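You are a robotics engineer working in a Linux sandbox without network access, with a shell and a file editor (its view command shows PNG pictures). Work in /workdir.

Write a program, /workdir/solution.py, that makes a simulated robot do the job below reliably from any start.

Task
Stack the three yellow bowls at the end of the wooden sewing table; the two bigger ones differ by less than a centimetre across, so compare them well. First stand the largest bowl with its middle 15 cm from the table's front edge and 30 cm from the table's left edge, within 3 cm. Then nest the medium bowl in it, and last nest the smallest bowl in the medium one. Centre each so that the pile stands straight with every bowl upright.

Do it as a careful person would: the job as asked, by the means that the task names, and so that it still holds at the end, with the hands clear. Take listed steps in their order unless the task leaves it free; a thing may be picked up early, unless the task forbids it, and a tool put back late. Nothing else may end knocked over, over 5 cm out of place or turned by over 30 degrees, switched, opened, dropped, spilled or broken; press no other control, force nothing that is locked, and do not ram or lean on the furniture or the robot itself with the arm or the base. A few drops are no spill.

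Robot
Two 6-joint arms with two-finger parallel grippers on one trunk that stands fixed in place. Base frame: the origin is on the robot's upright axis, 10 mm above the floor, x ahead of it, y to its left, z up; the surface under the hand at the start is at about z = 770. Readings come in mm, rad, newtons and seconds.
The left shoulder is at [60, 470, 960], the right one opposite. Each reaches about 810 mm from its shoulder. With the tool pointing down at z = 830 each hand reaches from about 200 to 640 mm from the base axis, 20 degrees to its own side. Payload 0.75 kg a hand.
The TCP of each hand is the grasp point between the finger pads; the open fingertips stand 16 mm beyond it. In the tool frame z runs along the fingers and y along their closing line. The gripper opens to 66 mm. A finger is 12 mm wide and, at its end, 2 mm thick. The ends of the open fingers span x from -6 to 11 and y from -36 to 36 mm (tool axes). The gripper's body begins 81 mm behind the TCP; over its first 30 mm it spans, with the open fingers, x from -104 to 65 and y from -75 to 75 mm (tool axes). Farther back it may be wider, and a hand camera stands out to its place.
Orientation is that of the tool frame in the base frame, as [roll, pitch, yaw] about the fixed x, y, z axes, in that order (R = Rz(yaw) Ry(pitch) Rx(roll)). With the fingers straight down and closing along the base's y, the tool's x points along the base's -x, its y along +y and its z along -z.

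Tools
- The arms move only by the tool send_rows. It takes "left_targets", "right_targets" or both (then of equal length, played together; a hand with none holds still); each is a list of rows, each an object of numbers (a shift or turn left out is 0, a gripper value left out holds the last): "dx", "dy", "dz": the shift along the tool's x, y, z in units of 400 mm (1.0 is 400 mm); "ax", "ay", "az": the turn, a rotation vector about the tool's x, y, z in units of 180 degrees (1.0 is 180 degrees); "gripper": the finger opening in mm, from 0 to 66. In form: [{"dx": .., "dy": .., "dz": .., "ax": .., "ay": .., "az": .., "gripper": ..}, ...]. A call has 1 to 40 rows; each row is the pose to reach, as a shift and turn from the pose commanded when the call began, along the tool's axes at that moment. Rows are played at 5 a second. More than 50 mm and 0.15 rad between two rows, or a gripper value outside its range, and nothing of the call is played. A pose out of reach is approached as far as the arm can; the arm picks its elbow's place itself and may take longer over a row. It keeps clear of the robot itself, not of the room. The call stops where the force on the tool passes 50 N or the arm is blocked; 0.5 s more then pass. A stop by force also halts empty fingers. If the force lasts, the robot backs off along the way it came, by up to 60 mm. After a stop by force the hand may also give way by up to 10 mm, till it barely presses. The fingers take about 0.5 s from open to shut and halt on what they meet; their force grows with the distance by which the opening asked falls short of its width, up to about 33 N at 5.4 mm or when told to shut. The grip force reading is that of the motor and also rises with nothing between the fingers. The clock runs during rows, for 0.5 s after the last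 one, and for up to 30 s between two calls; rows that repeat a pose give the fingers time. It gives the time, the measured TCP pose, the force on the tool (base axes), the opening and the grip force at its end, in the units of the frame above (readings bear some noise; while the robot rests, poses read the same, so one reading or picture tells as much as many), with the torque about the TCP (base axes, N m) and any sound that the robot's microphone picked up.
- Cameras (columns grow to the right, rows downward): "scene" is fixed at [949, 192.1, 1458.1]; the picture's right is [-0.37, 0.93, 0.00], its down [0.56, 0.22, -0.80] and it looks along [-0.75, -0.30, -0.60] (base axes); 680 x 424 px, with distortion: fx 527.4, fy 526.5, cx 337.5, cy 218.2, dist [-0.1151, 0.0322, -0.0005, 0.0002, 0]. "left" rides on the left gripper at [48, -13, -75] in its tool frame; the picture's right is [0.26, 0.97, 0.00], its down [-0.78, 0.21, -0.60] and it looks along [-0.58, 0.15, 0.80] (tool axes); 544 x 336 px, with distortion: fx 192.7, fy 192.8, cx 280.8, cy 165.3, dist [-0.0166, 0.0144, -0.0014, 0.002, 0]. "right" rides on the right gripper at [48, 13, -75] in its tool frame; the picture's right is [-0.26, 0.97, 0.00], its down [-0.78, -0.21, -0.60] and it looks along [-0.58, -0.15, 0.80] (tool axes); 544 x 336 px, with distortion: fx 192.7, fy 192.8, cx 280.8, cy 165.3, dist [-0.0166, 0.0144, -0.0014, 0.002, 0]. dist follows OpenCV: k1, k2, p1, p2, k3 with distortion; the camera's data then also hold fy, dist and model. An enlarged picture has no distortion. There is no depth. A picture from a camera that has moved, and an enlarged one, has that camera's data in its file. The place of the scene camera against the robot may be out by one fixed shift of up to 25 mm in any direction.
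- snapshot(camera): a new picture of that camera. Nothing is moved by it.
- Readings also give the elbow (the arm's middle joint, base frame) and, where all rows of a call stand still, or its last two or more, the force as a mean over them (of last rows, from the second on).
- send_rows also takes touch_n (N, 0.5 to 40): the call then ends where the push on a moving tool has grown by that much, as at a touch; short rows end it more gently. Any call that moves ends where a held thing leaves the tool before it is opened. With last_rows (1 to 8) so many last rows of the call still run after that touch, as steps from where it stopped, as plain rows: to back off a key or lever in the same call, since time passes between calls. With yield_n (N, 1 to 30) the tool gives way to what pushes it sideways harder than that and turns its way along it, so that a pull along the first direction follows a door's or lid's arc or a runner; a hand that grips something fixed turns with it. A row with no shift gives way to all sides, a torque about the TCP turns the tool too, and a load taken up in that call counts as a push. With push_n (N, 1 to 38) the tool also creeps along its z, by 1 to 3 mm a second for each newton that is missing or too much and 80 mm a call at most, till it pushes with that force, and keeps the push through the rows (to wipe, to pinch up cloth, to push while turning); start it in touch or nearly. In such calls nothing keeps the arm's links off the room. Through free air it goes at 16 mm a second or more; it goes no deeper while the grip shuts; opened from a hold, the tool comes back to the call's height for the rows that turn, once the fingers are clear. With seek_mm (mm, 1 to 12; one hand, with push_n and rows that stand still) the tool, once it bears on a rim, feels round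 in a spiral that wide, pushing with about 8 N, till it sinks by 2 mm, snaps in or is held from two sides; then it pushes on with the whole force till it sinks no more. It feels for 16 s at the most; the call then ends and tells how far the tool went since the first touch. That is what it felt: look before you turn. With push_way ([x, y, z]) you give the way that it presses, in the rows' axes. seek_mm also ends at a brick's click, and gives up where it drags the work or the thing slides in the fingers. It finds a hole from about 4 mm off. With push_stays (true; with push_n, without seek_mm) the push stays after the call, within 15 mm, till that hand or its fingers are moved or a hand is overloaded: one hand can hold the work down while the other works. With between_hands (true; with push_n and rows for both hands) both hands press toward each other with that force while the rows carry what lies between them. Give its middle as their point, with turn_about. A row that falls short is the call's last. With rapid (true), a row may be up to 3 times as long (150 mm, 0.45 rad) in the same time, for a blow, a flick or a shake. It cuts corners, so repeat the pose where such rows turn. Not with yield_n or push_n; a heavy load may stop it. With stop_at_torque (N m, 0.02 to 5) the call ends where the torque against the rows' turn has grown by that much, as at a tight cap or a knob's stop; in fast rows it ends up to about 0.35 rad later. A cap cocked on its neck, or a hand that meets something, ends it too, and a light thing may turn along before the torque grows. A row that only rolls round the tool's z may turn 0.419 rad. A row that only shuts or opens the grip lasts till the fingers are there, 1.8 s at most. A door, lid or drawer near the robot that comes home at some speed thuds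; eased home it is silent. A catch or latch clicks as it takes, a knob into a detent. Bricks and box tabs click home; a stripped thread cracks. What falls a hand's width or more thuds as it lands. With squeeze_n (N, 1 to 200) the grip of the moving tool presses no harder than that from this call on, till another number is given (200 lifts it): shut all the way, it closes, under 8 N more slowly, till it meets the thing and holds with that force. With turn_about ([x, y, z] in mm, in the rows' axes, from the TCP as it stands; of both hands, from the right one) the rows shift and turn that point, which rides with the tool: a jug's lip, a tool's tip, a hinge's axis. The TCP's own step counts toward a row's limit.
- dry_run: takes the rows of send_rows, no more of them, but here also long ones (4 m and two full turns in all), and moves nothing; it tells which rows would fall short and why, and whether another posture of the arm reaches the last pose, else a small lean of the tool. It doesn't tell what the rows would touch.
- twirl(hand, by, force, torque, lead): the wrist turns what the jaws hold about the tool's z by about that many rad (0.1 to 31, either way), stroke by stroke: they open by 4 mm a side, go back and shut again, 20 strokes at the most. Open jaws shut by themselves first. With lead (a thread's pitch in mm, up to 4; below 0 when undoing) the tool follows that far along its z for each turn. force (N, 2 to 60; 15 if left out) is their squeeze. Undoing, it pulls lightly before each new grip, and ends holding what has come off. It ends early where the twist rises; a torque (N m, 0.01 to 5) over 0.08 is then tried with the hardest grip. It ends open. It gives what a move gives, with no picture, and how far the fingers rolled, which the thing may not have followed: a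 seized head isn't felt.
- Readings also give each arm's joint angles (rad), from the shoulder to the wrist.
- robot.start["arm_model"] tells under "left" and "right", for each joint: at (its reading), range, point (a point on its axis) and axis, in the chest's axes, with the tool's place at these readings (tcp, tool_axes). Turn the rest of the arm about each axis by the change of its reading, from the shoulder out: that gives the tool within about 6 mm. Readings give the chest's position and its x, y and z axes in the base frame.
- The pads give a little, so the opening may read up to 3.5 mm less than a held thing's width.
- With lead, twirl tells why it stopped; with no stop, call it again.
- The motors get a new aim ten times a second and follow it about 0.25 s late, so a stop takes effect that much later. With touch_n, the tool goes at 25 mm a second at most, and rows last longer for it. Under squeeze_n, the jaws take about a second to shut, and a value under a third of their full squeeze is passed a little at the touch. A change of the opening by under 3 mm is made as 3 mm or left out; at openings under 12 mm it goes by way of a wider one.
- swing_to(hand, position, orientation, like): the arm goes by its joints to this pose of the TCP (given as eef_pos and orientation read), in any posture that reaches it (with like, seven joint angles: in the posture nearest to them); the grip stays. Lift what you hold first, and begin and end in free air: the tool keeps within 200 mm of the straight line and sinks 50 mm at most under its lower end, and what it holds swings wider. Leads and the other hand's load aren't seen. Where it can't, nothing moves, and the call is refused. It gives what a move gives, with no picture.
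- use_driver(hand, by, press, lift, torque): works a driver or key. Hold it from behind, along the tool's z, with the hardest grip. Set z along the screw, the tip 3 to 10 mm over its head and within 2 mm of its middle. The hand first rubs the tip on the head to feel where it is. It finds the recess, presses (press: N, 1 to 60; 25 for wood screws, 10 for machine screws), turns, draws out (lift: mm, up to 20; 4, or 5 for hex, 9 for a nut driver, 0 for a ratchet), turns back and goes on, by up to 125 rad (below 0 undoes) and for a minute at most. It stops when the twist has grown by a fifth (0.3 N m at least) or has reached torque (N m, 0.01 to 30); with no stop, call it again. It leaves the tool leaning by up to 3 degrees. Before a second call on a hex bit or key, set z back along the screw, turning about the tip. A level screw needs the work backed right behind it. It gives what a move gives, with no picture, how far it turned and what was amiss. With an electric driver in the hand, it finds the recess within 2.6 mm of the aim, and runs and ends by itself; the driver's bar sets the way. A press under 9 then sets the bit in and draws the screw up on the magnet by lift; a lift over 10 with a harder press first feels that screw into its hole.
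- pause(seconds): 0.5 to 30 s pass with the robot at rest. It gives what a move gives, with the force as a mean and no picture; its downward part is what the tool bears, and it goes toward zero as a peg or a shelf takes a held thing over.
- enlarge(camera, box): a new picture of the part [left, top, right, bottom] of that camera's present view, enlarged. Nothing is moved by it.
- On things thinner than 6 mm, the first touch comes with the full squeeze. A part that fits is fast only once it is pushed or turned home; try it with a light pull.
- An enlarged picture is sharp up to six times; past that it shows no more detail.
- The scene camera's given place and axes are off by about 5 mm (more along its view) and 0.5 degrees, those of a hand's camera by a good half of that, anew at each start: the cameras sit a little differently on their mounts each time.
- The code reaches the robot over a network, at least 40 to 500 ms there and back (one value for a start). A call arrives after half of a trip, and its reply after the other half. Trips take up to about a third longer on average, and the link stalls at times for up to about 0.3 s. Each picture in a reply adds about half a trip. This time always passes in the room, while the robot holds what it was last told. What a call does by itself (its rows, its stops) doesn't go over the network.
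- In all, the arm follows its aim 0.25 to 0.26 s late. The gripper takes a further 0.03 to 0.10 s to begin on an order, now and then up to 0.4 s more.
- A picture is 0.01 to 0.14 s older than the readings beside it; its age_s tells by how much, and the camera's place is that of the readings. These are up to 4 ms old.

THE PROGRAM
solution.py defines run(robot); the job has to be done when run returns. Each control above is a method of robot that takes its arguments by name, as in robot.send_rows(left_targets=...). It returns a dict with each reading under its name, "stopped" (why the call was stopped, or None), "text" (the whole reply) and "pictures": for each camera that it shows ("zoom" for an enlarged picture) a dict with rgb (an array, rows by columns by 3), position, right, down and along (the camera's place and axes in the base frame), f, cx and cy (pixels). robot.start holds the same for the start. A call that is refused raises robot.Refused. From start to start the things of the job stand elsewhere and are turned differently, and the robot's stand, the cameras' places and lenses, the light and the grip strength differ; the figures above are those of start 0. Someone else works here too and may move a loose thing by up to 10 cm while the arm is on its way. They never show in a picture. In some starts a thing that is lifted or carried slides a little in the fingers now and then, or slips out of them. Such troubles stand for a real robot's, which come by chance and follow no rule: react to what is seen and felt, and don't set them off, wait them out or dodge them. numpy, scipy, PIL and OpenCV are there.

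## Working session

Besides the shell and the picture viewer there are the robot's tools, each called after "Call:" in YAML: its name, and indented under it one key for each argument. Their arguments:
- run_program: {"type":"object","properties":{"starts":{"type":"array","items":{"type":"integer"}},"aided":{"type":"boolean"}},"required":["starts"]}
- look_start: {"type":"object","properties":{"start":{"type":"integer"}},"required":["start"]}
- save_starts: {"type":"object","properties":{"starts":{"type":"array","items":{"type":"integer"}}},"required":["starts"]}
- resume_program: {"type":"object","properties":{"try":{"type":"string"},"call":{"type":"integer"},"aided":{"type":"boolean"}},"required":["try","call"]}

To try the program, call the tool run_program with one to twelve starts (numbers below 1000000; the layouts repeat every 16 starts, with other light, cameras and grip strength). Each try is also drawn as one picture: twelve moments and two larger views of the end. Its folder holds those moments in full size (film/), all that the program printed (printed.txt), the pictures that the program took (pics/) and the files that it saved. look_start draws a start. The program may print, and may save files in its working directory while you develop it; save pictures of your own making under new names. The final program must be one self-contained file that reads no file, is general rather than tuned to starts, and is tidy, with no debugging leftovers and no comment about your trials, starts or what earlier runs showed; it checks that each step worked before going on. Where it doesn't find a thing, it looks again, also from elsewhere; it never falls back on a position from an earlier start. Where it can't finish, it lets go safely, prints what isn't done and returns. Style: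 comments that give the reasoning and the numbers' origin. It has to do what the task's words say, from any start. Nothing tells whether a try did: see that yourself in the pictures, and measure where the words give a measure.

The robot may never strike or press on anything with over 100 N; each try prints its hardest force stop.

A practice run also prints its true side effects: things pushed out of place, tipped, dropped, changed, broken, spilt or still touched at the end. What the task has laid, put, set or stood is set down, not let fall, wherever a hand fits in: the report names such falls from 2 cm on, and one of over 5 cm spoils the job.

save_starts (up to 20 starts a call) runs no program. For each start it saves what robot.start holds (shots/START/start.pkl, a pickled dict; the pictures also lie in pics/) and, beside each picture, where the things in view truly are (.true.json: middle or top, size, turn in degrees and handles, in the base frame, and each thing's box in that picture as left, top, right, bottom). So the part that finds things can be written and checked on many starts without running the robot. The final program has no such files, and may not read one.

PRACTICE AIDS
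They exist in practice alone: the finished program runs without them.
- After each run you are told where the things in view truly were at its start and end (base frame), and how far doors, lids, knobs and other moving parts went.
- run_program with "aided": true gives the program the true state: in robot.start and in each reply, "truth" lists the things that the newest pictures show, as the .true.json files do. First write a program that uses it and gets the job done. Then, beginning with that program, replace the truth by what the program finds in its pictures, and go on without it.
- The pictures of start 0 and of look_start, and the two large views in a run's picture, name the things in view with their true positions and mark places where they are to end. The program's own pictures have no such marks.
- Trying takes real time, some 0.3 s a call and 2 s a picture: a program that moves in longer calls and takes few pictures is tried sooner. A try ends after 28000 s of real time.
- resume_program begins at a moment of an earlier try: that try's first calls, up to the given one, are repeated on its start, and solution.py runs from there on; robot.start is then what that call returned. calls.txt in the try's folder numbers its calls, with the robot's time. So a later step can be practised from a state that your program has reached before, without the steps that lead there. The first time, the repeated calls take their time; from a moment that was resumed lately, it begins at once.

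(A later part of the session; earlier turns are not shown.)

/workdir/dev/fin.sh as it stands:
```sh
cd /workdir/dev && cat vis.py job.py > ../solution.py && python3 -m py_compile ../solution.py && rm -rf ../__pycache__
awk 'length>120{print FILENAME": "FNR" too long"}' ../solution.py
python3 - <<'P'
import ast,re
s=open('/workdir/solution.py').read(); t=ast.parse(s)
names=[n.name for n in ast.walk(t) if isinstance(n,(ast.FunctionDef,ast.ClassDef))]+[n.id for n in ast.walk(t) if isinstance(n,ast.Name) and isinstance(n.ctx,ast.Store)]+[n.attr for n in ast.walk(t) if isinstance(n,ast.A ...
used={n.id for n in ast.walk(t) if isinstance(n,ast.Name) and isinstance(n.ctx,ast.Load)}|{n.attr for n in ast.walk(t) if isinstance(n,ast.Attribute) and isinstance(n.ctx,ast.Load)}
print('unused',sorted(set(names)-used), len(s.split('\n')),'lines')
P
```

```bash
cd /workdir/dev; sed -n 260,512p vis.py
```

```text
    def pixel(points):
        return np.linalg.norm(points - view.position, axis=1) / view.focal[0]

    def usual_yellow(*distances):
        yellow, _, seen = view.sample(edge + np.multiply.outer(distances, edge_normals))
        return np.median(np.append(yellow[seen], view.wood))

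    def rate(step, yellow):
        return np.maximum(step, 0) / (np.abs(step) + 0.45 * contrast) * np.clip(3 * (yellow - wood) / contrast, 0, 1)

    # Bowl and wood may be much alike, so steps are rated against their contrast at this very place.
    # The limits keep the grey floor from passing for wood, and the wood's grain for an edge.
    edge, edge_normals = outline(bowl, view.position)
    wood = np.clip(usual_yellow(10, 20), view.wood - 0.12, view.wood)
    contrast = np.clip(usual_yellow(-10, -20) - wood, 0.2, 0.45)

    # The silhouette is where the yellow ends; an edge with more yellow beyond it counts less.
    gap = np.maximum(1.5 * pixel(edge), 0.8)
    y_in, l_in, seen_in = across(edge, edge_normals, -gap)
    y_out, l_out, seen_out = across(edge, edge_normals, gap)
    within = np.maximum(y_in, across(edge, edge_normals, -gap - 4)[0])
    beyond = np.maximum(across(edge, edge_normals, gap + 1.5)[0], across(edge, edge_normals, gap + 3)[0])
    strength = rate(y_in - y_out + 0.4 * np.abs(l_in - l_out), within)
    strength *= 1 - 0.4 * np.clip((beyond - wood) / np.maximum(within - wood, 0.1), 0, 1)
    seen = seen_in & seen_out

    # The near rim is a pale line between the outside and the inside of the bowl.
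    rim, rim_normals, width = near_rim(bowl, view.position)
    if len(rim):
        gap = np.maximum(2.0 * pixel(rim), width)
        (y0, l0, s0), (y1, l1, _), (y2, l2, s2) = (across(rim, rim_normals, k * gap) for k in (-1, 0, 1))
        inner, outer = (l1 - y1) - (l0 - y0), (l1 - y1) - (l2 - y2)
        ridge = np.minimum(0.6 * inner + 0.4 * outer, 3 * np.minimum(inner, outer) + contrast / 3)
        strength = np.vstack([strength, rate(ridge, np.maximum(y0, y2))])
        seen = np.vstack([seen, s0 & s2])
    points = np.vstack([edge, rim])
    if bowl.sunk_in:
        seen[points[:, 2] < bowl.sunk_in.centre[2]] = False
    return points, np.vstack([edge_normals, rim_normals]), strength * seen, seen


def fit_bowl(view, guess, freedoms):
    """Vary the guess along its freedoms until its outline lies on the picture's edges."""
    freedoms = np.transpose(freedoms)
    count = freedoms.shape[1]
    state, spread = np.zeros(count), np.eye(count)
    draws = np.vstack([np.zeros(count), np.random.default_rng(0).normal(size=(600, count))])
    # Coarse to fine, down to the 2 mm by which the rims are out of round.
    for blur in (5.0, 3.5, 2.5, 1.8, 1.8):
        bowl = guess.changed(freedoms @ state)
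        offsets = np.arange(-8 * blur, 8 * blur, 0.5)
        points, normals, strength, seen = evidence(view, bowl, offsets)
        levers = points - bowl.centre
        slope = np.c_[normals, np.cross(levers, normals), (levers * normals).sum(1)] @ freedoms
        peaks = strength * (strength == maximum_filter1d(strength, 9, axis=1)) * (strength > 0.15)
        rows = np.arange(len(points))
        step = np.zeros(count)
        if blur > 2:
            # The best of many scattered poses, so as not to catch on the nearest false edge.
            merit = gaussian_filter1d(maximum_filter1d(peaks, int(2 * blur) * 2 + 1, axis=1), blur, axis=1)
            steps = draws @ np.linalg.cholesky(spread).T
            columns = np.clip((steps @ slope.T - offsets[0]) * 2, 0, len(offsets) - 1).astype(int)
            step = steps[np.argmax(merit[rows, columns].sum(1) - 0.25 * ((state + steps) ** 2).sum(1))]
        for _ in range(8):
            # Least squares, each point being drawn to the strong edges near it.
            miss = offsets - (slope @ step)[:, None]
            pull = peaks ** 2 * np.exp(-0.5 * (miss / blur) ** 2)
            total = pull.sum(1) + 1e-9
            weight = total / (total + 0.05) / (2 * blur) ** 2
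            gradient = slope.T @ (weight * (pull * miss).sum(1) / total) - state - step
            step = step + np.linalg.solve(slope.T @ (slope * weight[:, None]) + np.eye(count), gradient)
        state = state + step
        spread = np.linalg.inv(slope.T @ slope / len(slope) / (0.7 * blur) ** 2 + np.eye(count))
    bowl = guess.changed(freedoms @ state)
    visible = seen[rows, np.abs(miss).argmin(1)]
    bowl.seen = visible.mean()
    if visible.sum() > 5:
        bowl.match = ((peaks * (np.abs(miss) < 2.8)).max(1) > 0.25)[visible].mean()
        bowl.score = (peaks * np.exp(-0.5 * (miss / 2.5) ** 2)).max(1)[visible].mean() - 0.004 * state @ state
    return bowl


def round_patches(view, table):
    """First guesses: places over the table where a disc of a bowl's size is yellow and its border is not."""
    xs, ys, radii = (a.ravel() for a in np.meshgrid(np.arange(200, 700, 10), np.arange(-560, 460, 10), [54, 63, 72]))
    sink = 0.3 * radii      # seen aslant, the silhouette's middle lies about this far below the rim's
    middles = np.c_[xs, ys, table + HEIGHT * radii - sink]
    sight = unit(middles - view.position)
    a = unit(np.cross(sight, view.axes[0]))
    angles = np.arange(20)[:, None] * np.pi / 10
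    rings = (np.cos(angles) * a[:, None] + np.sin(angles) * np.cross(sight, a)[:, None]) * radii[:, None, None]

    def level(share):
        yellow, _, seen = view.sample(middles[:, None] + share * rings)
        return np.clip((yellow - view.wood - 0.05) / 0.2, 0, 1) * seen

    score = (0.7 * level(0.8) + 0.3 * level(0.6) - 0.7 * level(1.15)).mean(1)
    patches = []
    while score.max() > 0.35 and len(patches) < 6:
        best = np.argmax(score)
        patches.append(Bowl(middles[best] + sink[best] * UP, radii[best]))
        score[apart(middles, middles[best]) < radii[best] + 25] = 0
    return patches


def patterned(view, bowl):
    """Whether the yellow is broken up from point to point, as on checked cloth."""
    rings = bowl.centre + bowl.radius * np.array([0.5, 0.65, 0.8])[:, None, None] * bowl.spokes(90)
    yellow, _, seen = view.sample(rings)
    ripple = np.abs(yellow - (np.roll(yellow, 2, 1) + np.roll(yellow, -2, 1)) / 2)
    return not seen.any() or np.median(ripple[seen]) > 0.12 * (np.median(yellow[seen]) - view.wood)


def find_bowls(view, table):
    """All that may be a bowl on a table of this height, fitted as if it stood upright."""
    fits = [fit_bowl(view, patch, on_table(patch, 0.08)) for patch in round_patches(view, table)]
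    return [bowl for bowl in fits if bowl.match > 0.3 and not patterned(view, bowl)]


def count_nested(view, pile, small_radius):
    """How many bowls sit in this one, told by the dark gaps between the rims, and whether they are surely straight.

    Within 2 mm the brightness rises by 0.5 or more from a gap to a rim, and by up to 0.1 on a plain wall.
    """
    def rises(points):
        light = view.sample(points)[1]
        return light[:, 4:] - light[:, :-4]

    spokes = pile.spokes(72)
    facing = spokes @ unit(flat(view.position - pile.centre))
    # A seated medium bowl's rim stands about 5 mm over the large one's, with a sharp dark line between
    # them on the near side. Where the bowl is cocked, the line fades softly into its belly.
    near = pile.centre + pile.radius * (1 - WALL) * spokes[facing > 0.35, None]
    inward = unit(np.cross(view.position - near, np.cross(UP, near - pile.centre)))
    rise = rises(near + np.arange(-9, 13, 0.5)[:, None] * inward)
    line = np.median(np.minimum(np.maximum.accumulate(-rise, 1), rise).max(1))
    if line < 0.25:
        return 0, True
    # The small bowl sinks out of sight on the near side. If it is level and centred, its rim ends
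    # against the dark gap all round the far side, within 8 mm of where it is due.
    centre = pile.centre + (HEIGHT * (small_radius - pile.radius) + FLOORS[1] * pile.radius) * UP
    rise = rises(centre + (small_radius - np.arange(-9, 9, 0.5))[:, None] * spokes[facing < 0.1, None])
    return 1 + int(np.percentile(rise.max(1), 20) > 0.25), line > 0.45


def find_cocked(view, pile, pile_radius, radius):
    """A bowl that is wedged askew in the pile, the low point of its rim just inside the pile's; or None."""
    def fit(bowl):
        return fit_bowl(view, bowl, shifts(*3 * np.eye(3)) + turns(bowl, bowl.centre, 5))

    def own_edges(bowl):
        """Points of the outline that lie on an edge, less those that don't, away from the pile's edges."""
        points, _, strength, seen = evidence(view, bowl, np.arange(-2.5, 3, 0.5))
        gaps = np.linalg.norm(np.cross((points - view.position)[:, None], pile_edges), axis=2).min(1)
        return np.sign(strength.max(1) - 0.25)[seen.all(1) & (gaps > 7)].sum()

    # The cocked bowl's outline draws the pile's own fit too large.
    pile = fit_bowl(view, pile.changed(on_table(pile, pile_radius / pile.radius - 1)[2]), on_table(pile, 0))
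    pile_edges = unit(np.vstack([outline(pile, view.position)[0], near_rim(pile, view.position)[0]]) - view.position)
    fits = []
    for way in pile.spokes(16):
        low_point = pile.centre + 0.93 * pile.radius * way - 10 * UP
        for axis in (tilted(way, degrees) for degrees in (18, 33, 48)):
            fits.append(fit(fit(Bowl(low_point + radius * uphill(axis), radius, axis, sunk_in=pile))))
    bowl = max(fits, key=lambda bowl: bowl.score * min(own_edges(bowl), 15))
    # Mere shading within a straight pile scores about 0.3, and true edges 0.5 and more.
    return bowl if own_edges(bowl) > 10 and bowl.score > 0.42 and bowl.askew else None


def seek_bowl(view, guess):
    """Fit a standing bowl in a hand's picture, where it may appear as much as its own width from the guess."""
    patches = round_patches(view, guess.centre[2] - HEIGHT * guess.radius)
    fits = [guess] + [Bowl(guess.centre + flat(patch.centre - guess.centre), guess.radius)
                      for patch in patches if apart(patch.centre, guess.centre) < 2 * guess.radius]
    for spread in (12, 5):
        fits = [fit_bowl(view, fit, from_hand(view, fit, spread)) for fit in fits]
    return max(fits, key=lambda fit: fit.score * min(fit.seen, 0.6))


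def match_bowls(view, bowls):
    """Pairs of (as seen, as known) for those known bowls that a hand's picture shows well."""
    pairs = [(seek_bowl(view, bowl), bowl) for bowl in bowls if unit(bowl.centre - view.position) @ view.axes[2] > 0.45]

    def distance(bowl):
        return np.linalg.norm(bowl.centre - view.position)

    # A big bowl taken for the small one, or the other way round, would seem a quarter nearer or farther.
    return [(seen, bowl) for seen, bowl in pairs
            if seen.match > 0.6 and seen.seen > 0.55 and abs(distance(seen) / distance(bowl) - 1) < 0.12]


def reconcile(eye, views, matches):
    """Make the hands' views and the scene camera at the eye agree about the bowls.

    Corrects the views, and gives the scale about the eye and the shift that the scene camera's
    findings need. The weights are the stated errors: the scene camera's place up to 25 mm (12 on
    each axis), a hand's 5 mm and 2.5 degrees; a fit is good to 1.5 mm across its line of sight,
    4 % along it and 2.5 degrees.
    """
    def misfits(x):
        scale, shift = 1 + x[0], x[1:4]
        terms = [x[:1] / 0.03, shift / 12]
        for view, pairs, (offset, turn) in zip(views, matches, x[4:].reshape(-1, 2, 3)):
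            terms += [offset / 5, turn / np.radians(2.5)]
            for seen, known in pairs:
                ray = scale * rotation(turn) @ (seen.centre - view.position)
                miss = view.position + offset + ray - (eye + shift + scale * (known.centre - eye))
                terms += [np.cross(miss, unit(ray)) / 1.5, [miss @ ray / (ray @ ray) / 0.04],
                          (rotation(turn) @ seen.axis - UP) / np.radians(2.5)]
        return np.concatenate(terms)

    x = least_squares(misfits, np.zeros(4 + 6 * len(views))).x
    for view, (offset, turn) in zip(views, x[4:].reshape(-1, 2, 3)):
        view.position, view.axes = view.position + offset, view.axes @ rotation(turn).T
    return 1 + x[0], x[1:4]


def find_corner(view, table, bowls):
    """The table's front left corner, the table's x and y axes, and the length seen of the shorter edge."""
    for bowl in bowls:
        if unit(bowl.centre - view.position) @ view.axes[2] > 0.3:
            view.hide(bowl.surface(), 3)
    # In the plane of the table top, mark where 24 mm of wood end, in front of all bowls or left of them.
    xs, ys = np.meshgrid(np.arange(150, 720, 2.0), np.arange(-300, 560, 2.0), indexing="ij")
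    grid = np.dstack([xs, ys, np.full_like(xs, table)])
    in_front, to_left = xs < min(b.centre[0] for b in bowls), ys > max(b.centre[1] for b in bowls)
    borders = []
    for axis, (outward, border) in enumerate(((np.array([-4, 0, 0]), in_front), (np.array([0, 4, 0]), to_left))):
        (y_in, l_in, seen_in), (y_out, l_out, seen_out) = view.sample(grid - outward), view.sample(grid + outward)
        step = y_in - y_out + 0.4 * np.abs(l_in - l_out)
        border &= seen_in & seen_out & (step > 0.15) & (step == maximum_filter1d(step, 7, axis=axis))
        for inward in (2, 4, 6):
            yellow, light, _ = view.sample(grid - inward * outward)
            border &= (yellow > view.wood - 0.2) & (light > view.wood_light - 0.5)
        borders.append(grid[border])

    def best_line(points, normal):
        """Offset and length of the fullest line; a point stands for 2 mm, and the blur leaves a fifth."""
        votes = gaussian_filter1d(np.histogram(points @ normal, np.arange(-500.5, 1000))[0] * 10.0, 2)
        return np.argmax(votes) - 500, votes.max()

    # The two edges are at right angles, and the robot faces the table to within 20 degrees.
    axes = max((rotation(yaw * UP).T[:2] for yaw in np.radians(np.arange(-20, 20, 0.25))),
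               key=lambda normals: sum(length for _, length in map(best_line, borders, normals)))
    lines = list(map(best_line, borders, axes))
    corner = table * UP
    for axis, (offset, _), sign in zip(axes, lines, (-1, 1)):
        # From beyond an edge, the wood ends at the underside of the 30 mm thick top.
        overhang = max(sign * (view.position @ axis - offset), 0)
        corner = corner + axis * (offset - sign * overhang * 30 / (view.position[2] - table))
    return corner, axes, min(length for _, length in lines)
```

```bash
cd /workdir; sh dev/fin.sh; cp solution.py dev/old/final_v2.py; cat dev/summ.py | head -60
```

```text
unused ['_', '__init__', 'run'] 1134 lines
import pickle,re,glob,sys,numpy as np
np.set_printoptions(precision=0,suppress=True,linewidth=200)
G=pickle.load(open('/workdir/dev/goals.pkl','rb'))
num=lambda s:np.array([float(x) for x in re.findall(r'-?\d+\.?\d*',s)])
I=lambda v:'('+','.join(str(int(round(x))) for x in v)+')'
for n in sys.argv[1:]:
  for d in sorted(glob.glob(f'/workdir/runs/{int(n):03d}_start*'),key=lambda d:int(d.split('start')[-1])):
    s=int(d.split('start')[-1]); g=G[s%16][0]; L=open(d+'/log.txt').read().split('\n')
    o=[f'{s}:']; T={}; est=None; falls=[]; piles=[]; ge=None; sb=[]; rel=None
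    for l in L:
        w=l.split()
        if not w: continue
        if w[0]=='SURVEY': est=num(l)[:3]; o.append(f'L/M {num(l)[3]/num(l)[4]:.3f}')
        elif w[0]=='TRUE':
            v=num(l)
            if rel and w[1] in rel and abs(rel[w[1]][2]-v[2])>2: falls.append(f'{w[1]}{rel[w[1]][2]-v[2]:.0f}/{rel[w[1]][3]:.0f}°')
            T[w[1]]=v
        elif len(w)>3 and w[3].startswith('release') and not rel: rel=dict(T)
        elif w[0]=='stock' and rel: rel=None; piles.append(I(T['l'][:2]-g[:2]))
        elif 'fit' in w and w[2] in('stack','take_stock','close_up') and ' l err' in l and (piles or rel) and ge is None: ge=est-g-num(l.split('err')[1]); o.append('goal'+I(ge[:2]))
        elif l[0].isalpha() and not l.startswith('Done'): sb.append(re.sub(r'.*\): ','',l.replace('Setback: the ',''))[:30])
    o+=['pile']+piles+['fall']+falls
    if T: o+=['end',f"{np.linalg.norm(T['l'][:2]-g[:2]):.0f}"]+[I([np.linalg.norm(T[k][:2]-T['l'][:2]),T[k][3]]) for k in 'ms']
    print(*o,sb or '')
```

Call:
run_program:
  starts: [170,171,172,173,174,175]

```text
start 170: the program ran to its end; ended at 159 s after 101 calls; force stops 0; side effects: none; picture: runs/044_start170/film.png
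truly, at the start (base frame, mm): large bowl middle [508.0, -205.0, 825.0], turned 89.0 degrees; sewing table top top [529.0, -1115.0, 780.0], turned -91.0 degrees; medium bowl middle [411.0, 189.0, 823.0], turned -120.0 degrees; small bowl middle [346.0, -181.0, 813.0], turned 70.0 degrees; hem piece middle [616.0, -13.0, 781.0], its own corners [[699.0, -88.0, 781.0], [704.0, 49.0, 781.0], [537.0, 58.0, 781.0], [532.0, -79.0, 782.0]], 100% lying open
truly, at the end (base frame, mm): large bowl middle [432.0, -15.0, 825.0], turned 117.0 degrees; sewing table top top [529.0, -1115.0, 780.0], turned -91.0 degrees; medium bowl middle [432.0, -14.0, 833.0], turned -121.0 degrees; small bowl middle [436.0, -12.0, 829.0], turned 35.0 degrees; pattern weight middle [615.0, -436.0, 799.0], turned 89.0 degrees; pattern weight middle [617.0, -316.0, 799.0], turned 89.0 degrees; pattern weight middle [636.0, -376.0, 799.0], turned 89.0 degrees; coat button middle [617.0, -275.0, 783.0], turned 113.0 degrees; tracing sheet middle [634.0, -596.0, 781.0], its own corners [[723.0, -667.0, 780.0], [725.0, -527.0, 780.0], [545.0, -525.0, 780.0], [543.0, -665.0, 781.0]], 100% lying open; marking chalk middle [599.0, -216.0, 784.0], turned 49.0 degrees
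truly, parts that move: hand crank machine crank turns from 0 (shut) to 360 (open) degrees: 0 at the start, 0 to 0 on the way, 0 at the end; hand crank machine bobbin drawer slides from 0 (shut) to 55 (open) mm: 0 at the start, 0 to 0 on the way, 0 at the end; light pad key slides from 0 (shut) to 3 (open) mm: -0 at the start, -0 to -0 on the way, -0 at the end; zippers drawer slides from 0 (shut) to 328 (open) mm: 53.9 at the start, 53.9 to 53.9 on the way, 53.9 at the end; hand crank machine feed dog slides from -3 (shut) to 3 (open) mm: 0 at the start, 0 to 0 on the way, 0 at the end; hand crank machine foot lever turns from 0 (shut) to 50 (open) degrees: 0 at the start, 0 to 0 on the way, 0 at the end; hand crank machine presser foot slides from 0 (shut) to 13 (open) mm: 0 at the start, 0 to 0 on the way, 0 at the end
Done: the three bowls stand nested at their place.

start 171: the program ran to its end; ended at 129 s after 102 calls; force stops 0; side effects: none; picture: runs/044_start171/film.png
truly, at the start (base frame, mm): large bowl middle [473.0, -244.0, 819.0], turned 86.0 degrees; medium bowl middle [413.0, 121.0, 817.0], turned 169.0 degrees; small bowl middle [310.0, -229.0, 807.0], turned -163.0 degrees; marking chalk middle [563.0, -261.0, 777.0], turned -135.0 degrees; coat button middle [577.0, -322.0, 775.0], turned 109.0 degrees; pattern weight middle [574.0, -362.0, 792.0], turned 86.0 degrees; pattern weight middle [590.0, -423.0, 792.0], turned 86.0 degrees; pattern weight middle [565.0, -482.0, 792.0], turned 86.0 degrees; hem piece middle [594.0, -60.0, 774.0], its own corners [[671.0, -140.0, 774.0], [685.0, -3.0, 774.0], [520.0, 17.0, 774.0], [506.0, -120.0, 775.0]], 100% lying open
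truly, at the end (base frame, mm): large bowl middle [409.0, -37.0, 819.0], turned 108.0 degrees; sewing table top top [434.0, -1154.0, 773.0], turned -94.0 degrees; medium bowl middle [409.0, -37.0, 826.0], turned 160.0 degrees; small bowl middle [411.0, -34.0, 822.0], turned 154.0 degrees; pattern weight middle [565.0, -482.0, 792.0], turned 86.0 degrees; pattern weight middle [574.0, -362.0, 792.0], turned 86.0 degrees; pattern weight middle [590.0, -423.0, 792.0], turned 86.0 degrees; coat button middle [577.0, -322.0, 775.0], turned 109.0 degrees; marking chalk middle [563.0, -261.0, 777.0], turned -135.0 degrees; tracing sheet middle [573.0, -643.0, 773.0], its own corners [[657.0, -719.0, 773.0], [668.0, -580.0, 773.0], [489.0, -566.0, 773.0], [478.0, -706.0, 774.0]], 100% lying open
truly, parts that move: hand crank machine crank turns from 0 (shut) to 360 (open) degrees: 0 at the start, 0 to 0 on the way, 0 at the end; hand crank machine bobbin drawer slides from 0 (shut) to 55 (open) mm: 0 at the start, 0 to 0 on the way, 0 at the end; zippers drawer slides from 0 (shut) to 328 (open) mm: 36.8 at the start, 36.8 to 36.8 on the way, 36.8 at the end; hand crank machine needle bar slides from 0 (shut) to 24 (open) mm: 0 at the start, 0 to 0 on the way, 0 at the end; hand crank machine feed dog slides from -3 (shut) to 3 (open) mm: 0 at the start, 0 to 0 on the way, 0 at the end; hand crank machine foot lever turns from 0 (shut) to 50 (open) degrees: 0 at the start, 0 to 0 on the way, 0 at the end; hand crank machine presser foot slides from 0 (shut) to 13 (open) mm: 0 at the start, 0 to 0 on the way, 0 at the end
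Done: the three bowls stand nested at their place.

start 172: the program ran to its end; ended at 313 s after 223 calls; force stops 0; side effects: none; picture: runs/044_start172/film.png
truly, at the start (base frame, mm): large bowl middle [445.0, -220.0, 830.0], turned 90.0 degrees; sewing table top top [474.0, -1130.0, 786.0], turned -90.0 degrees; medium bowl middle [351.0, 174.0, 828.0], turned 154.0 degrees; small bowl middle [288.0, -182.0, 819.0], turned 176.0 degrees; marking chalk middle [536.0, -231.0, 790.0], turned -131.0 degrees; coat button middle [555.0, -289.0, 788.0], turned 113.0 degrees; pattern weight middle [555.0, -330.0, 805.0], turned 90.0 degrees; hem piece middle [552.0, -28.0, 786.0], its own corners [[635.0, -102.0, 786.0], [639.0, 36.0, 787.0], [472.0, 43.0, 787.0], [468.0, -94.0, 787.0]], 100% lying open
truly, at the end (base frame, mm): large bowl middle [361.0, -31.0, 830.0], turned 54.0 degrees; sewing table top top [474.0, -1130.0, 786.0], turned -90.0 degrees; medium bowl middle [361.0, -30.0, 837.0], turned 131.0 degrees; small bowl middle [363.0, -27.0, 833.0], turned 115.0 degrees; pattern weight middle [555.0, -450.0, 805.0], turned 90.0 degrees; pattern weight middle [555.0, -330.0, 805.0], turned 90.0 degrees; pattern weight middle [575.0, -390.0, 805.0], turned 90.0 degrees; coat button middle [555.0, -289.0, 788.0], turned 113.0 degrees; marking chalk middle [536.0, -231.0, 790.0], turned -131.0 degrees; tracing sheet middle [575.0, -610.0, 786.0], its own corners [[664.0, -680.0, 786.0], [665.0, -540.0, 786.0], [485.0, -540.0, 786.0], [484.0, -680.0, 786.0]], 100% lying open
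truly, parts that move: hand crank machine crank turns from 0 (shut) to 360 (open) degrees: 0 at the start, 0 to 0 on the way, 0 at the end; hand crank machine bobbin drawer slides from 0 (shut) to 55 (open) mm: 0 at the start, 0 to 0 on the way, 0 at the end; hand crank machine presser foot slides from 0 (shut) to 13 (open) mm: 0 at the start, 0 to 0 on the way, 0 at the end; hand crank machine feed dog slides from -3 (shut) to 3 (open) mm: 0 at the start, 0 to 0 on the way, 0 at the end; hand crank machine foot lever turns from 0 (shut) to 50 (open) degrees: 0 at the start, 0 to 0 on the way, 0 at the end; hand crank machine needle bar slides from 0 (shut) to 24 (open) mm: 0 at the start, 0 to 0 on the way, 0 at the end
Setback: the bowl is not in the fingers.
Setback: the bowl is not in the fingers.
Setback: the bowl is not in the fingers.
Setback: a bowl was tipped.
Done: the three bowls stand nested at their place.

start 173: the program ran to its end; ended at 142 s after 101 calls; force stops 0; side effects: none; picture: runs/044_start173/film.png
truly, at the start (base frame, mm): large bowl middle [528.0, -209.0, 829.0], turned 97.0 degrees; sewing table top top [662.0, -1110.0, 784.0], turned -83.0 degrees; medium bowl middle [383.0, 158.0, 827.0], turned -151.0 degrees; small bowl middle [373.0, -262.0, 818.0], turned -167.0 degrees; marking chalk middle [620.0, -210.0, 788.0], turned -124.0 degrees; coat button middle [645.0, -266.0, 786.0], turned 120.0 degrees; pattern weight middle [650.0, -306.0, 803.0], turned 97.0 degrees; hem piece middle [612.0, -6.0, 784.0], its own corners [[703.0, -70.0, 785.0], [691.0, 67.0, 785.0], [525.0, 55.0, 785.0], [537.0, -82.0, 786.0]], 100% lying open
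truly, at the end (base frame, mm): large bowl middle [426.0, -17.0, 829.0], turned 93.0 degrees; sewing table top top [662.0, -1110.0, 784.0], turned -83.0 degrees; medium bowl middle [426.0, -17.0, 836.0], turned -165.0 degrees; small bowl middle [428.0, -15.0, 832.0], turned 142.0 degrees; pattern weight middle [664.0, -425.0, 803.0], turned 97.0 degrees; pattern weight middle [650.0, -306.0, 803.0], turned 97.0 degrees; pattern weight middle [677.0, -364.0, 803.0], turned 97.0 degrees
truly, parts that move: hand crank machine crank turns from 0 (shut) to 360 (open) degrees: 0 at the start, 0 to 0 on the way, 0 at the end; light pad key slides from 0 (shut) to 3 (open) mm: -0 at the start, -0 to -0 on the way, -0 at the end; hand crank machine bobbin drawer slides from 0 (shut) to 55 (open) mm: 0 at the start, 0 to 0 on the way, 0 at the end
Done: the three bowls stand nested at their place.

start 174: the program ran to its end; ended at 175 s after 135 calls; force stops 0; side effects: none; picture: runs/044_start174/film.png
truly, at the start (base frame, mm): large bowl middle [488.0, -178.0, 831.0], turned 93.0 degrees; sewing table top top [568.0, -1085.0, 787.0], turned -87.0 degrees; medium bowl middle [376.0, 204.0, 829.0], turned -152.0 degrees; small bowl middle [321.0, -161.0, 820.0], turned 71.0 degrees; hem piece middle [584.0, 20.0, 787.0], its own corners [[672.0, -49.0, 787.0], [668.0, 89.0, 788.0], [501.0, 87.0, 788.0], [505.0, -51.0, 788.0]], 100% lying open; marking chalk middle [574.0, -179.0, 791.0], turned -127.0 degrees; coat button middle [602.0, -240.0, 789.0], turned 116.0 degrees; pattern weight middle [604.0, -282.0, 806.0], turned 93.0 degrees
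truly, at the end (base frame, mm): large bowl middle [398.0, 2.0, 831.0], turned 119.0 degrees; sewing table top top [568.0, -1085.0, 787.0], turned -87.0 degrees; medium bowl middle [398.0, 2.0, 838.0], turned -163.0 degrees; small bowl middle [397.0, 3.0, 834.0], turned 15.0 degrees; pattern weight middle [611.0, -401.0, 806.0], turned 93.0 degrees; pattern weight middle [628.0, -340.0, 806.0], turned 93.0 degrees; pattern weight middle [604.0, -282.0, 806.0], turned 93.0 degrees; tracing sheet middle [640.0, -560.0, 787.0], its own corners [[733.0, -625.0, 787.0], [726.0, -485.0, 787.0], [546.0, -495.0, 787.0], [553.0, -635.0, 787.0]], 100% lying open; coat button middle [602.0, -240.0, 789.0], turned 116.0 degrees; marking chalk middle [574.0, -179.0, 791.0], turned -127.0 degrees
truly, parts that move: hand crank machine crank turns from 0 (shut) to 360 (open) degrees: 0 at the start, 0 to 0 on the way, 0 at the end; hand crank machine bobbin drawer slides from 0 (shut) to 55 (open) mm: 0 at the start, 0 to 0 on the way, 0 at the end; light pad key slides from 0 (shut) to 3 (open) mm: -0 at the start, -0 to -0 on the way, -0 at the end; hand crank machine needle bar slides from 0 (shut) to 24 (open) mm: 0 at the start, 0 to 0 on the way, 0 at the end; hand crank machine feed dog slides from -3 (shut) to 3 (open) mm: 0 at the start, 0 to 0 on the way, 0 at the end; hand crank machine foot lever turns from 0 (shut) to 50 (open) degrees: 0 at the start, 0 to 0 on the way, 0 at the end; hand crank machine presser foot slides from 0 (shut) to 13 (open) mm: 0 at the start, 0 to 0 on the way, 0 at the end
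Setback: the bowl is not where it was seen last.
Done: the three bowls stand nested at their place.

start 175: the program ran to its end; ended at 172 s after 126 calls; force stops 0; side effects: none; picture: runs/044_start175/film.png
truly, at the start (base frame, mm): large bowl middle [463.0, -238.0, 818.0], turned 91.0 degrees; sewing table top top [506.0, -1148.0, 773.0], turned -89.0 degrees; medium bowl middle [350.0, 137.0, 816.0], turned -151.0 degrees; small bowl middle [313.0, -220.0, 806.0], turned 91.0 degrees; marking chalk middle [554.0, -247.0, 777.0], turned -130.0 degrees; coat button middle [574.0, -304.0, 776.0], turned 114.0 degrees; pattern weight middle [574.0, -347.0, 792.0], turned 91.0 degrees; hem piece middle [567.0, -44.0, 774.0], its own corners [[651.0, -117.0, 774.0], [653.0, 21.0, 774.0], [486.0, 26.0, 774.0], [484.0, -112.0, 775.0]], 100% lying open; pattern weight middle [595.0, -406.0, 792.0], turned 91.0 degrees; pattern weight middle [576.0, -467.0, 792.0], turned 91.0 degrees
truly, at the end (base frame, mm): large bowl middle [381.0, -49.0, 818.0], turned 130.0 degrees; sewing table top top [506.0, -1148.0, 773.0], turned -89.0 degrees; medium bowl middle [382.0, -49.0, 828.0], turned -138.0 degrees; small bowl middle [382.0, -46.0, 824.0], turned 43.0 degrees; pattern weight middle [576.0, -467.0, 792.0], turned 91.0 degrees; pattern weight middle [574.0, -347.0, 792.0], turned 91.0 degrees; pattern weight middle [595.0, -406.0, 792.0], turned 91.0 degrees; coat button middle [574.0, -304.0, 776.0], turned 114.0 degrees; marking chalk middle [554.0, -247.0, 777.0], turned -130.0 degrees; tracing sheet middle [598.0, -626.0, 773.0], its own corners [[689.0, -695.0, 773.0], [687.0, -555.0, 773.0], [507.0, -558.0, 773.0],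 [509.0, -697.0, 774.0]], 100% lying open
truly, parts that move: hand crank machine crank turns from 0 (shut) to 360 (open) degrees: 0 at the start, 0 to 0 on the way, 0 at the end; hand crank machine bobbin drawer slides from 0 (shut) to 55 (open) mm: 0 at the start, 0 to 0 on the way, 0 at the end; light pad key slides from 0 (shut) to 3 (open) mm: -0 at the start, -0 to -0 on the way, -0 at the end; hand crank machine needle bar slides from 0 (shut) to 24 (open) mm: 0 at the start, 0 to 0 on the way, 0 at the end; hand crank machine feed dog slides from -3 (shut) to 3 (open) mm: 0 at the start, 0 to 0 on the way, 0 at the end; hand crank machine foot lever turns from 0 (shut) to 50 (open) degrees: 0 at the start, 0 to 0 on the way, 0 at the end; hand crank machine presser foot slides from 0 (shut) to 13 (open) mm: 0 at the start, 0 to 0 on the way, 0 at the end
Done: the three bowls stand nested at their place.
```

View /workdir/runs/044_start172/film.png

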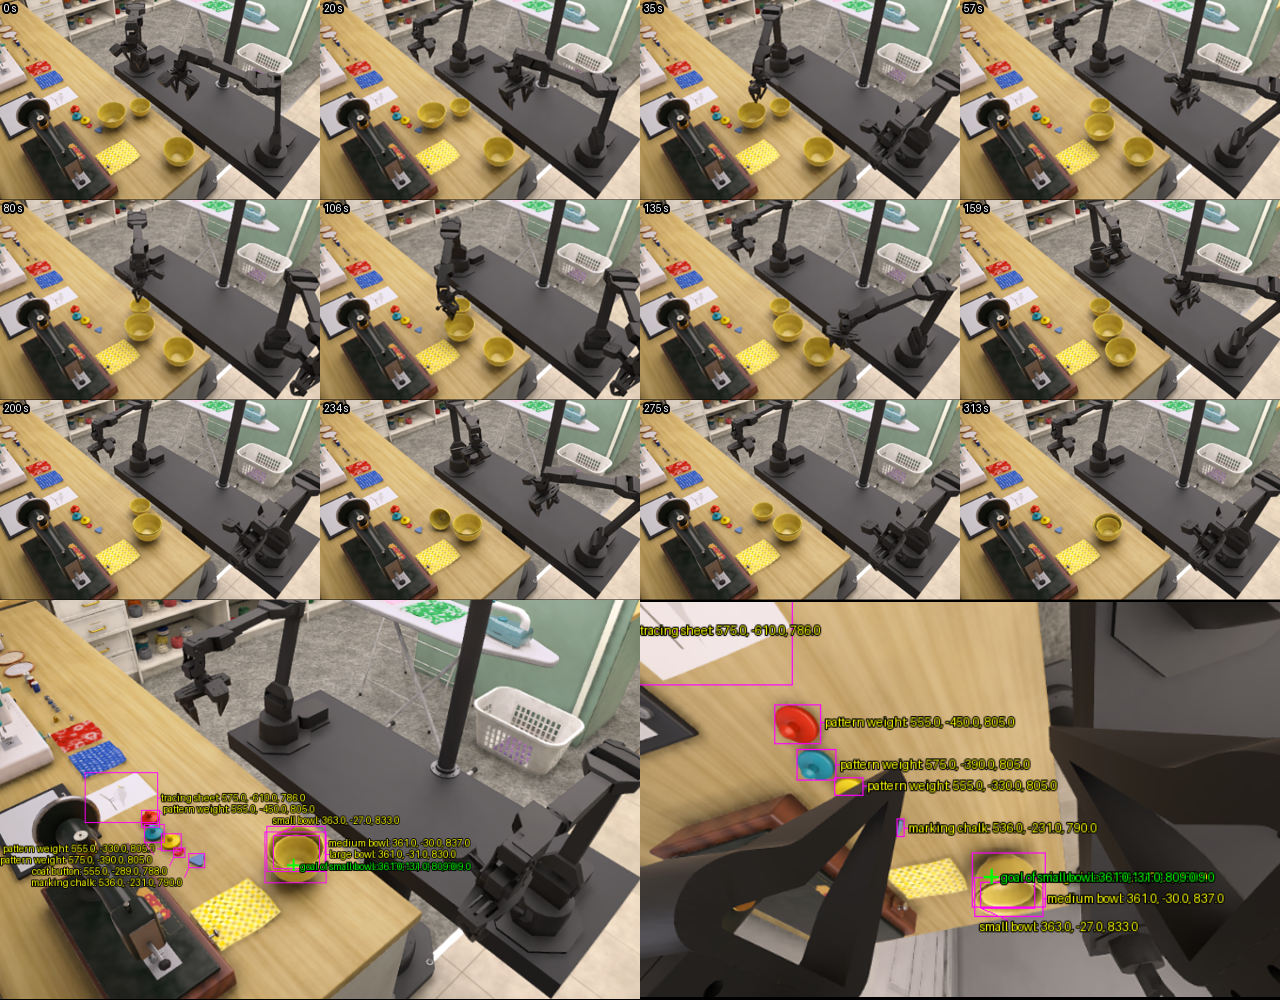

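```bash
cd /workdir/runs/044_start172; ls; ls pics | wc -l; ls pics | grep png | tr '\n' ' '; head -c 1500 calls.txt; cat printed.txt
```

```text
calls.txt
film
film.png
pics
printed.txt
solution.py
206
000_left.png 000_right.png 000_scene.png 004_scene.png 005_zoom.png 006_zoom.png 007_zoom.png 008_zoom.png 010_right.png 014_left.png 017_left.png 019_left.png 021_scene.png 022_zoom.png 023_zoom.png 024_zoom.png 025_zoom.png 026_scene.png 027_scene.png 028_zoom.png 029_zoom.png 030_zoom.png 031_zoom.png 034_right.png 037_right.png 039_right.png 043_right.png 050_scene.png 051_zoom.png 052_zoom.png 053_zoom.png 054_zoom.png 058_scene.png 059_zoom.png 060_zoom.png 061_zoom.png 065_scene.png 066_zoom.png 067_zoom.png 068_zoom.png 072_right.png 077_right.png 083_right.png 085_right.png 087_right.png 091_right.png 094_right.png 106_scene.png 107_zoom.png 108_zoom.png 109_zoom.png 110_zoom.png 113_left.png 116_left.png 118_left.png 122_left.png 127_scene.png 128_zoom.png 129_zoom.png 130_zoom.png 134_scene.png 135_zoom.png 136_zoom.png 139_left.png 141_left.png 144_left.png 148_left.png 150_left.png 154_left.png 157_left.png 167_scene.png 168_zoom.png 169_zoom.png 170_zoom.png 173_right.png 175_right.png 178_right.png 181_right.png 187_scene.png 188_zoom.png 189_zoom.png 190_zoom.png 193_scene.png 194_zoom.png 197_scene.png 198_zoom.png 201_right.png 206_right.png 209_right.png 220_scene.png 221_zoom.png 222_zoom.png 223_zoom.png 226_right.png 228_right.png 230_right.png 234_right.png 236_right.png 239_right.png 241_right.png 249_scene.png 250_zoom.png 251_zoom.png 1 4.0 s send_rows
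2 8.1 s send_rows
3 8.2 s snapshot
4 8.5 s enlarge
5 8.8 s enlarge
6 9.0 s enlarge
7 9.2 s enlarge
8 11.6 s send_rows
9 11.7 s snapshot
10 14.2 s send_rows
11 16.9 s send_rows
12 17.0 s snapshot
13 19.9 s send_rows
14 20.1 s snapshot
15 21.6 s send_rows
16 22.0 s snapshot
17 24.9 s send_rows
18 25.0 s snapshot
19 25.4 s enlarge
20 25.6 s enlarge
21 25.9 s enlarge
22 26.1 s enlarge
23 28.3 s snapshot
24 28.8 s snapshot
25 29.1 s enlarge
26 29.4 s enlarge
27 29.6 s enlarge
28 29.8 s enlarge
29 30.1 s dry_run
30 32.5 s send_rows
31 32.7 s snapshot
32 35.0 s send_rows
33 35.1 s snapshot
34 36.8 s send_rows
35 36.9 s snapshot
36 38.9 s send_rows
37 40.5 s send_rows
38 40.6 s snapshot
39 41.0 s dry_run
40 42.0 s send_rows
41 45.2 s send_rows
42 47.2 s send_rows
43 50.9 s send_rows
44 51.0 s snapshot
45 51.4 s enlarge
46 51.6 s enlarge
47 51.8 s enlarge
48 53.9 s enlarge
49 57.1 s send_rows
50 60.1 s send_rows
51 60.3 s snapshot
52 60.6 s enlarge
53 60.9 s enlarge
54 62.8 s enlarge
55 67.2 s send_rows
56 71.5 s send_rows
57 71.6 s snapshot
58 72.0 s enlarge
59 72.2 s enlarge
60 74.2 s enlarge
61 74.5 s dry_run
62 80.0 s send_rows
63 80.2 s snapshot
64 83.9 s send_rows
65 86.5 s dry_run
66 89.4 s send_rows
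67 89.5 s snapshot
68 92.5 s send_rows
69 95.3 s dry_run
70 99.3 s send_rows
71 99.4 s snapshot
72 101.7 s send_rows
73 101.9 s snapshot
74 103.6 s send_rows
75 103.7 s snapshot
76 105.6 s send_rows
77 107.2 s send_rows
78 107.4 s snapshot
79 107.8 s dry_run
80 11Setback: the bowl is not in the fingers.
Setback: the bowl is not in the fingers.
Setback: the bowl is not in the fingers.
Setback: a bowl was tipped.
Done: the three bowls stand nested at their place.
```

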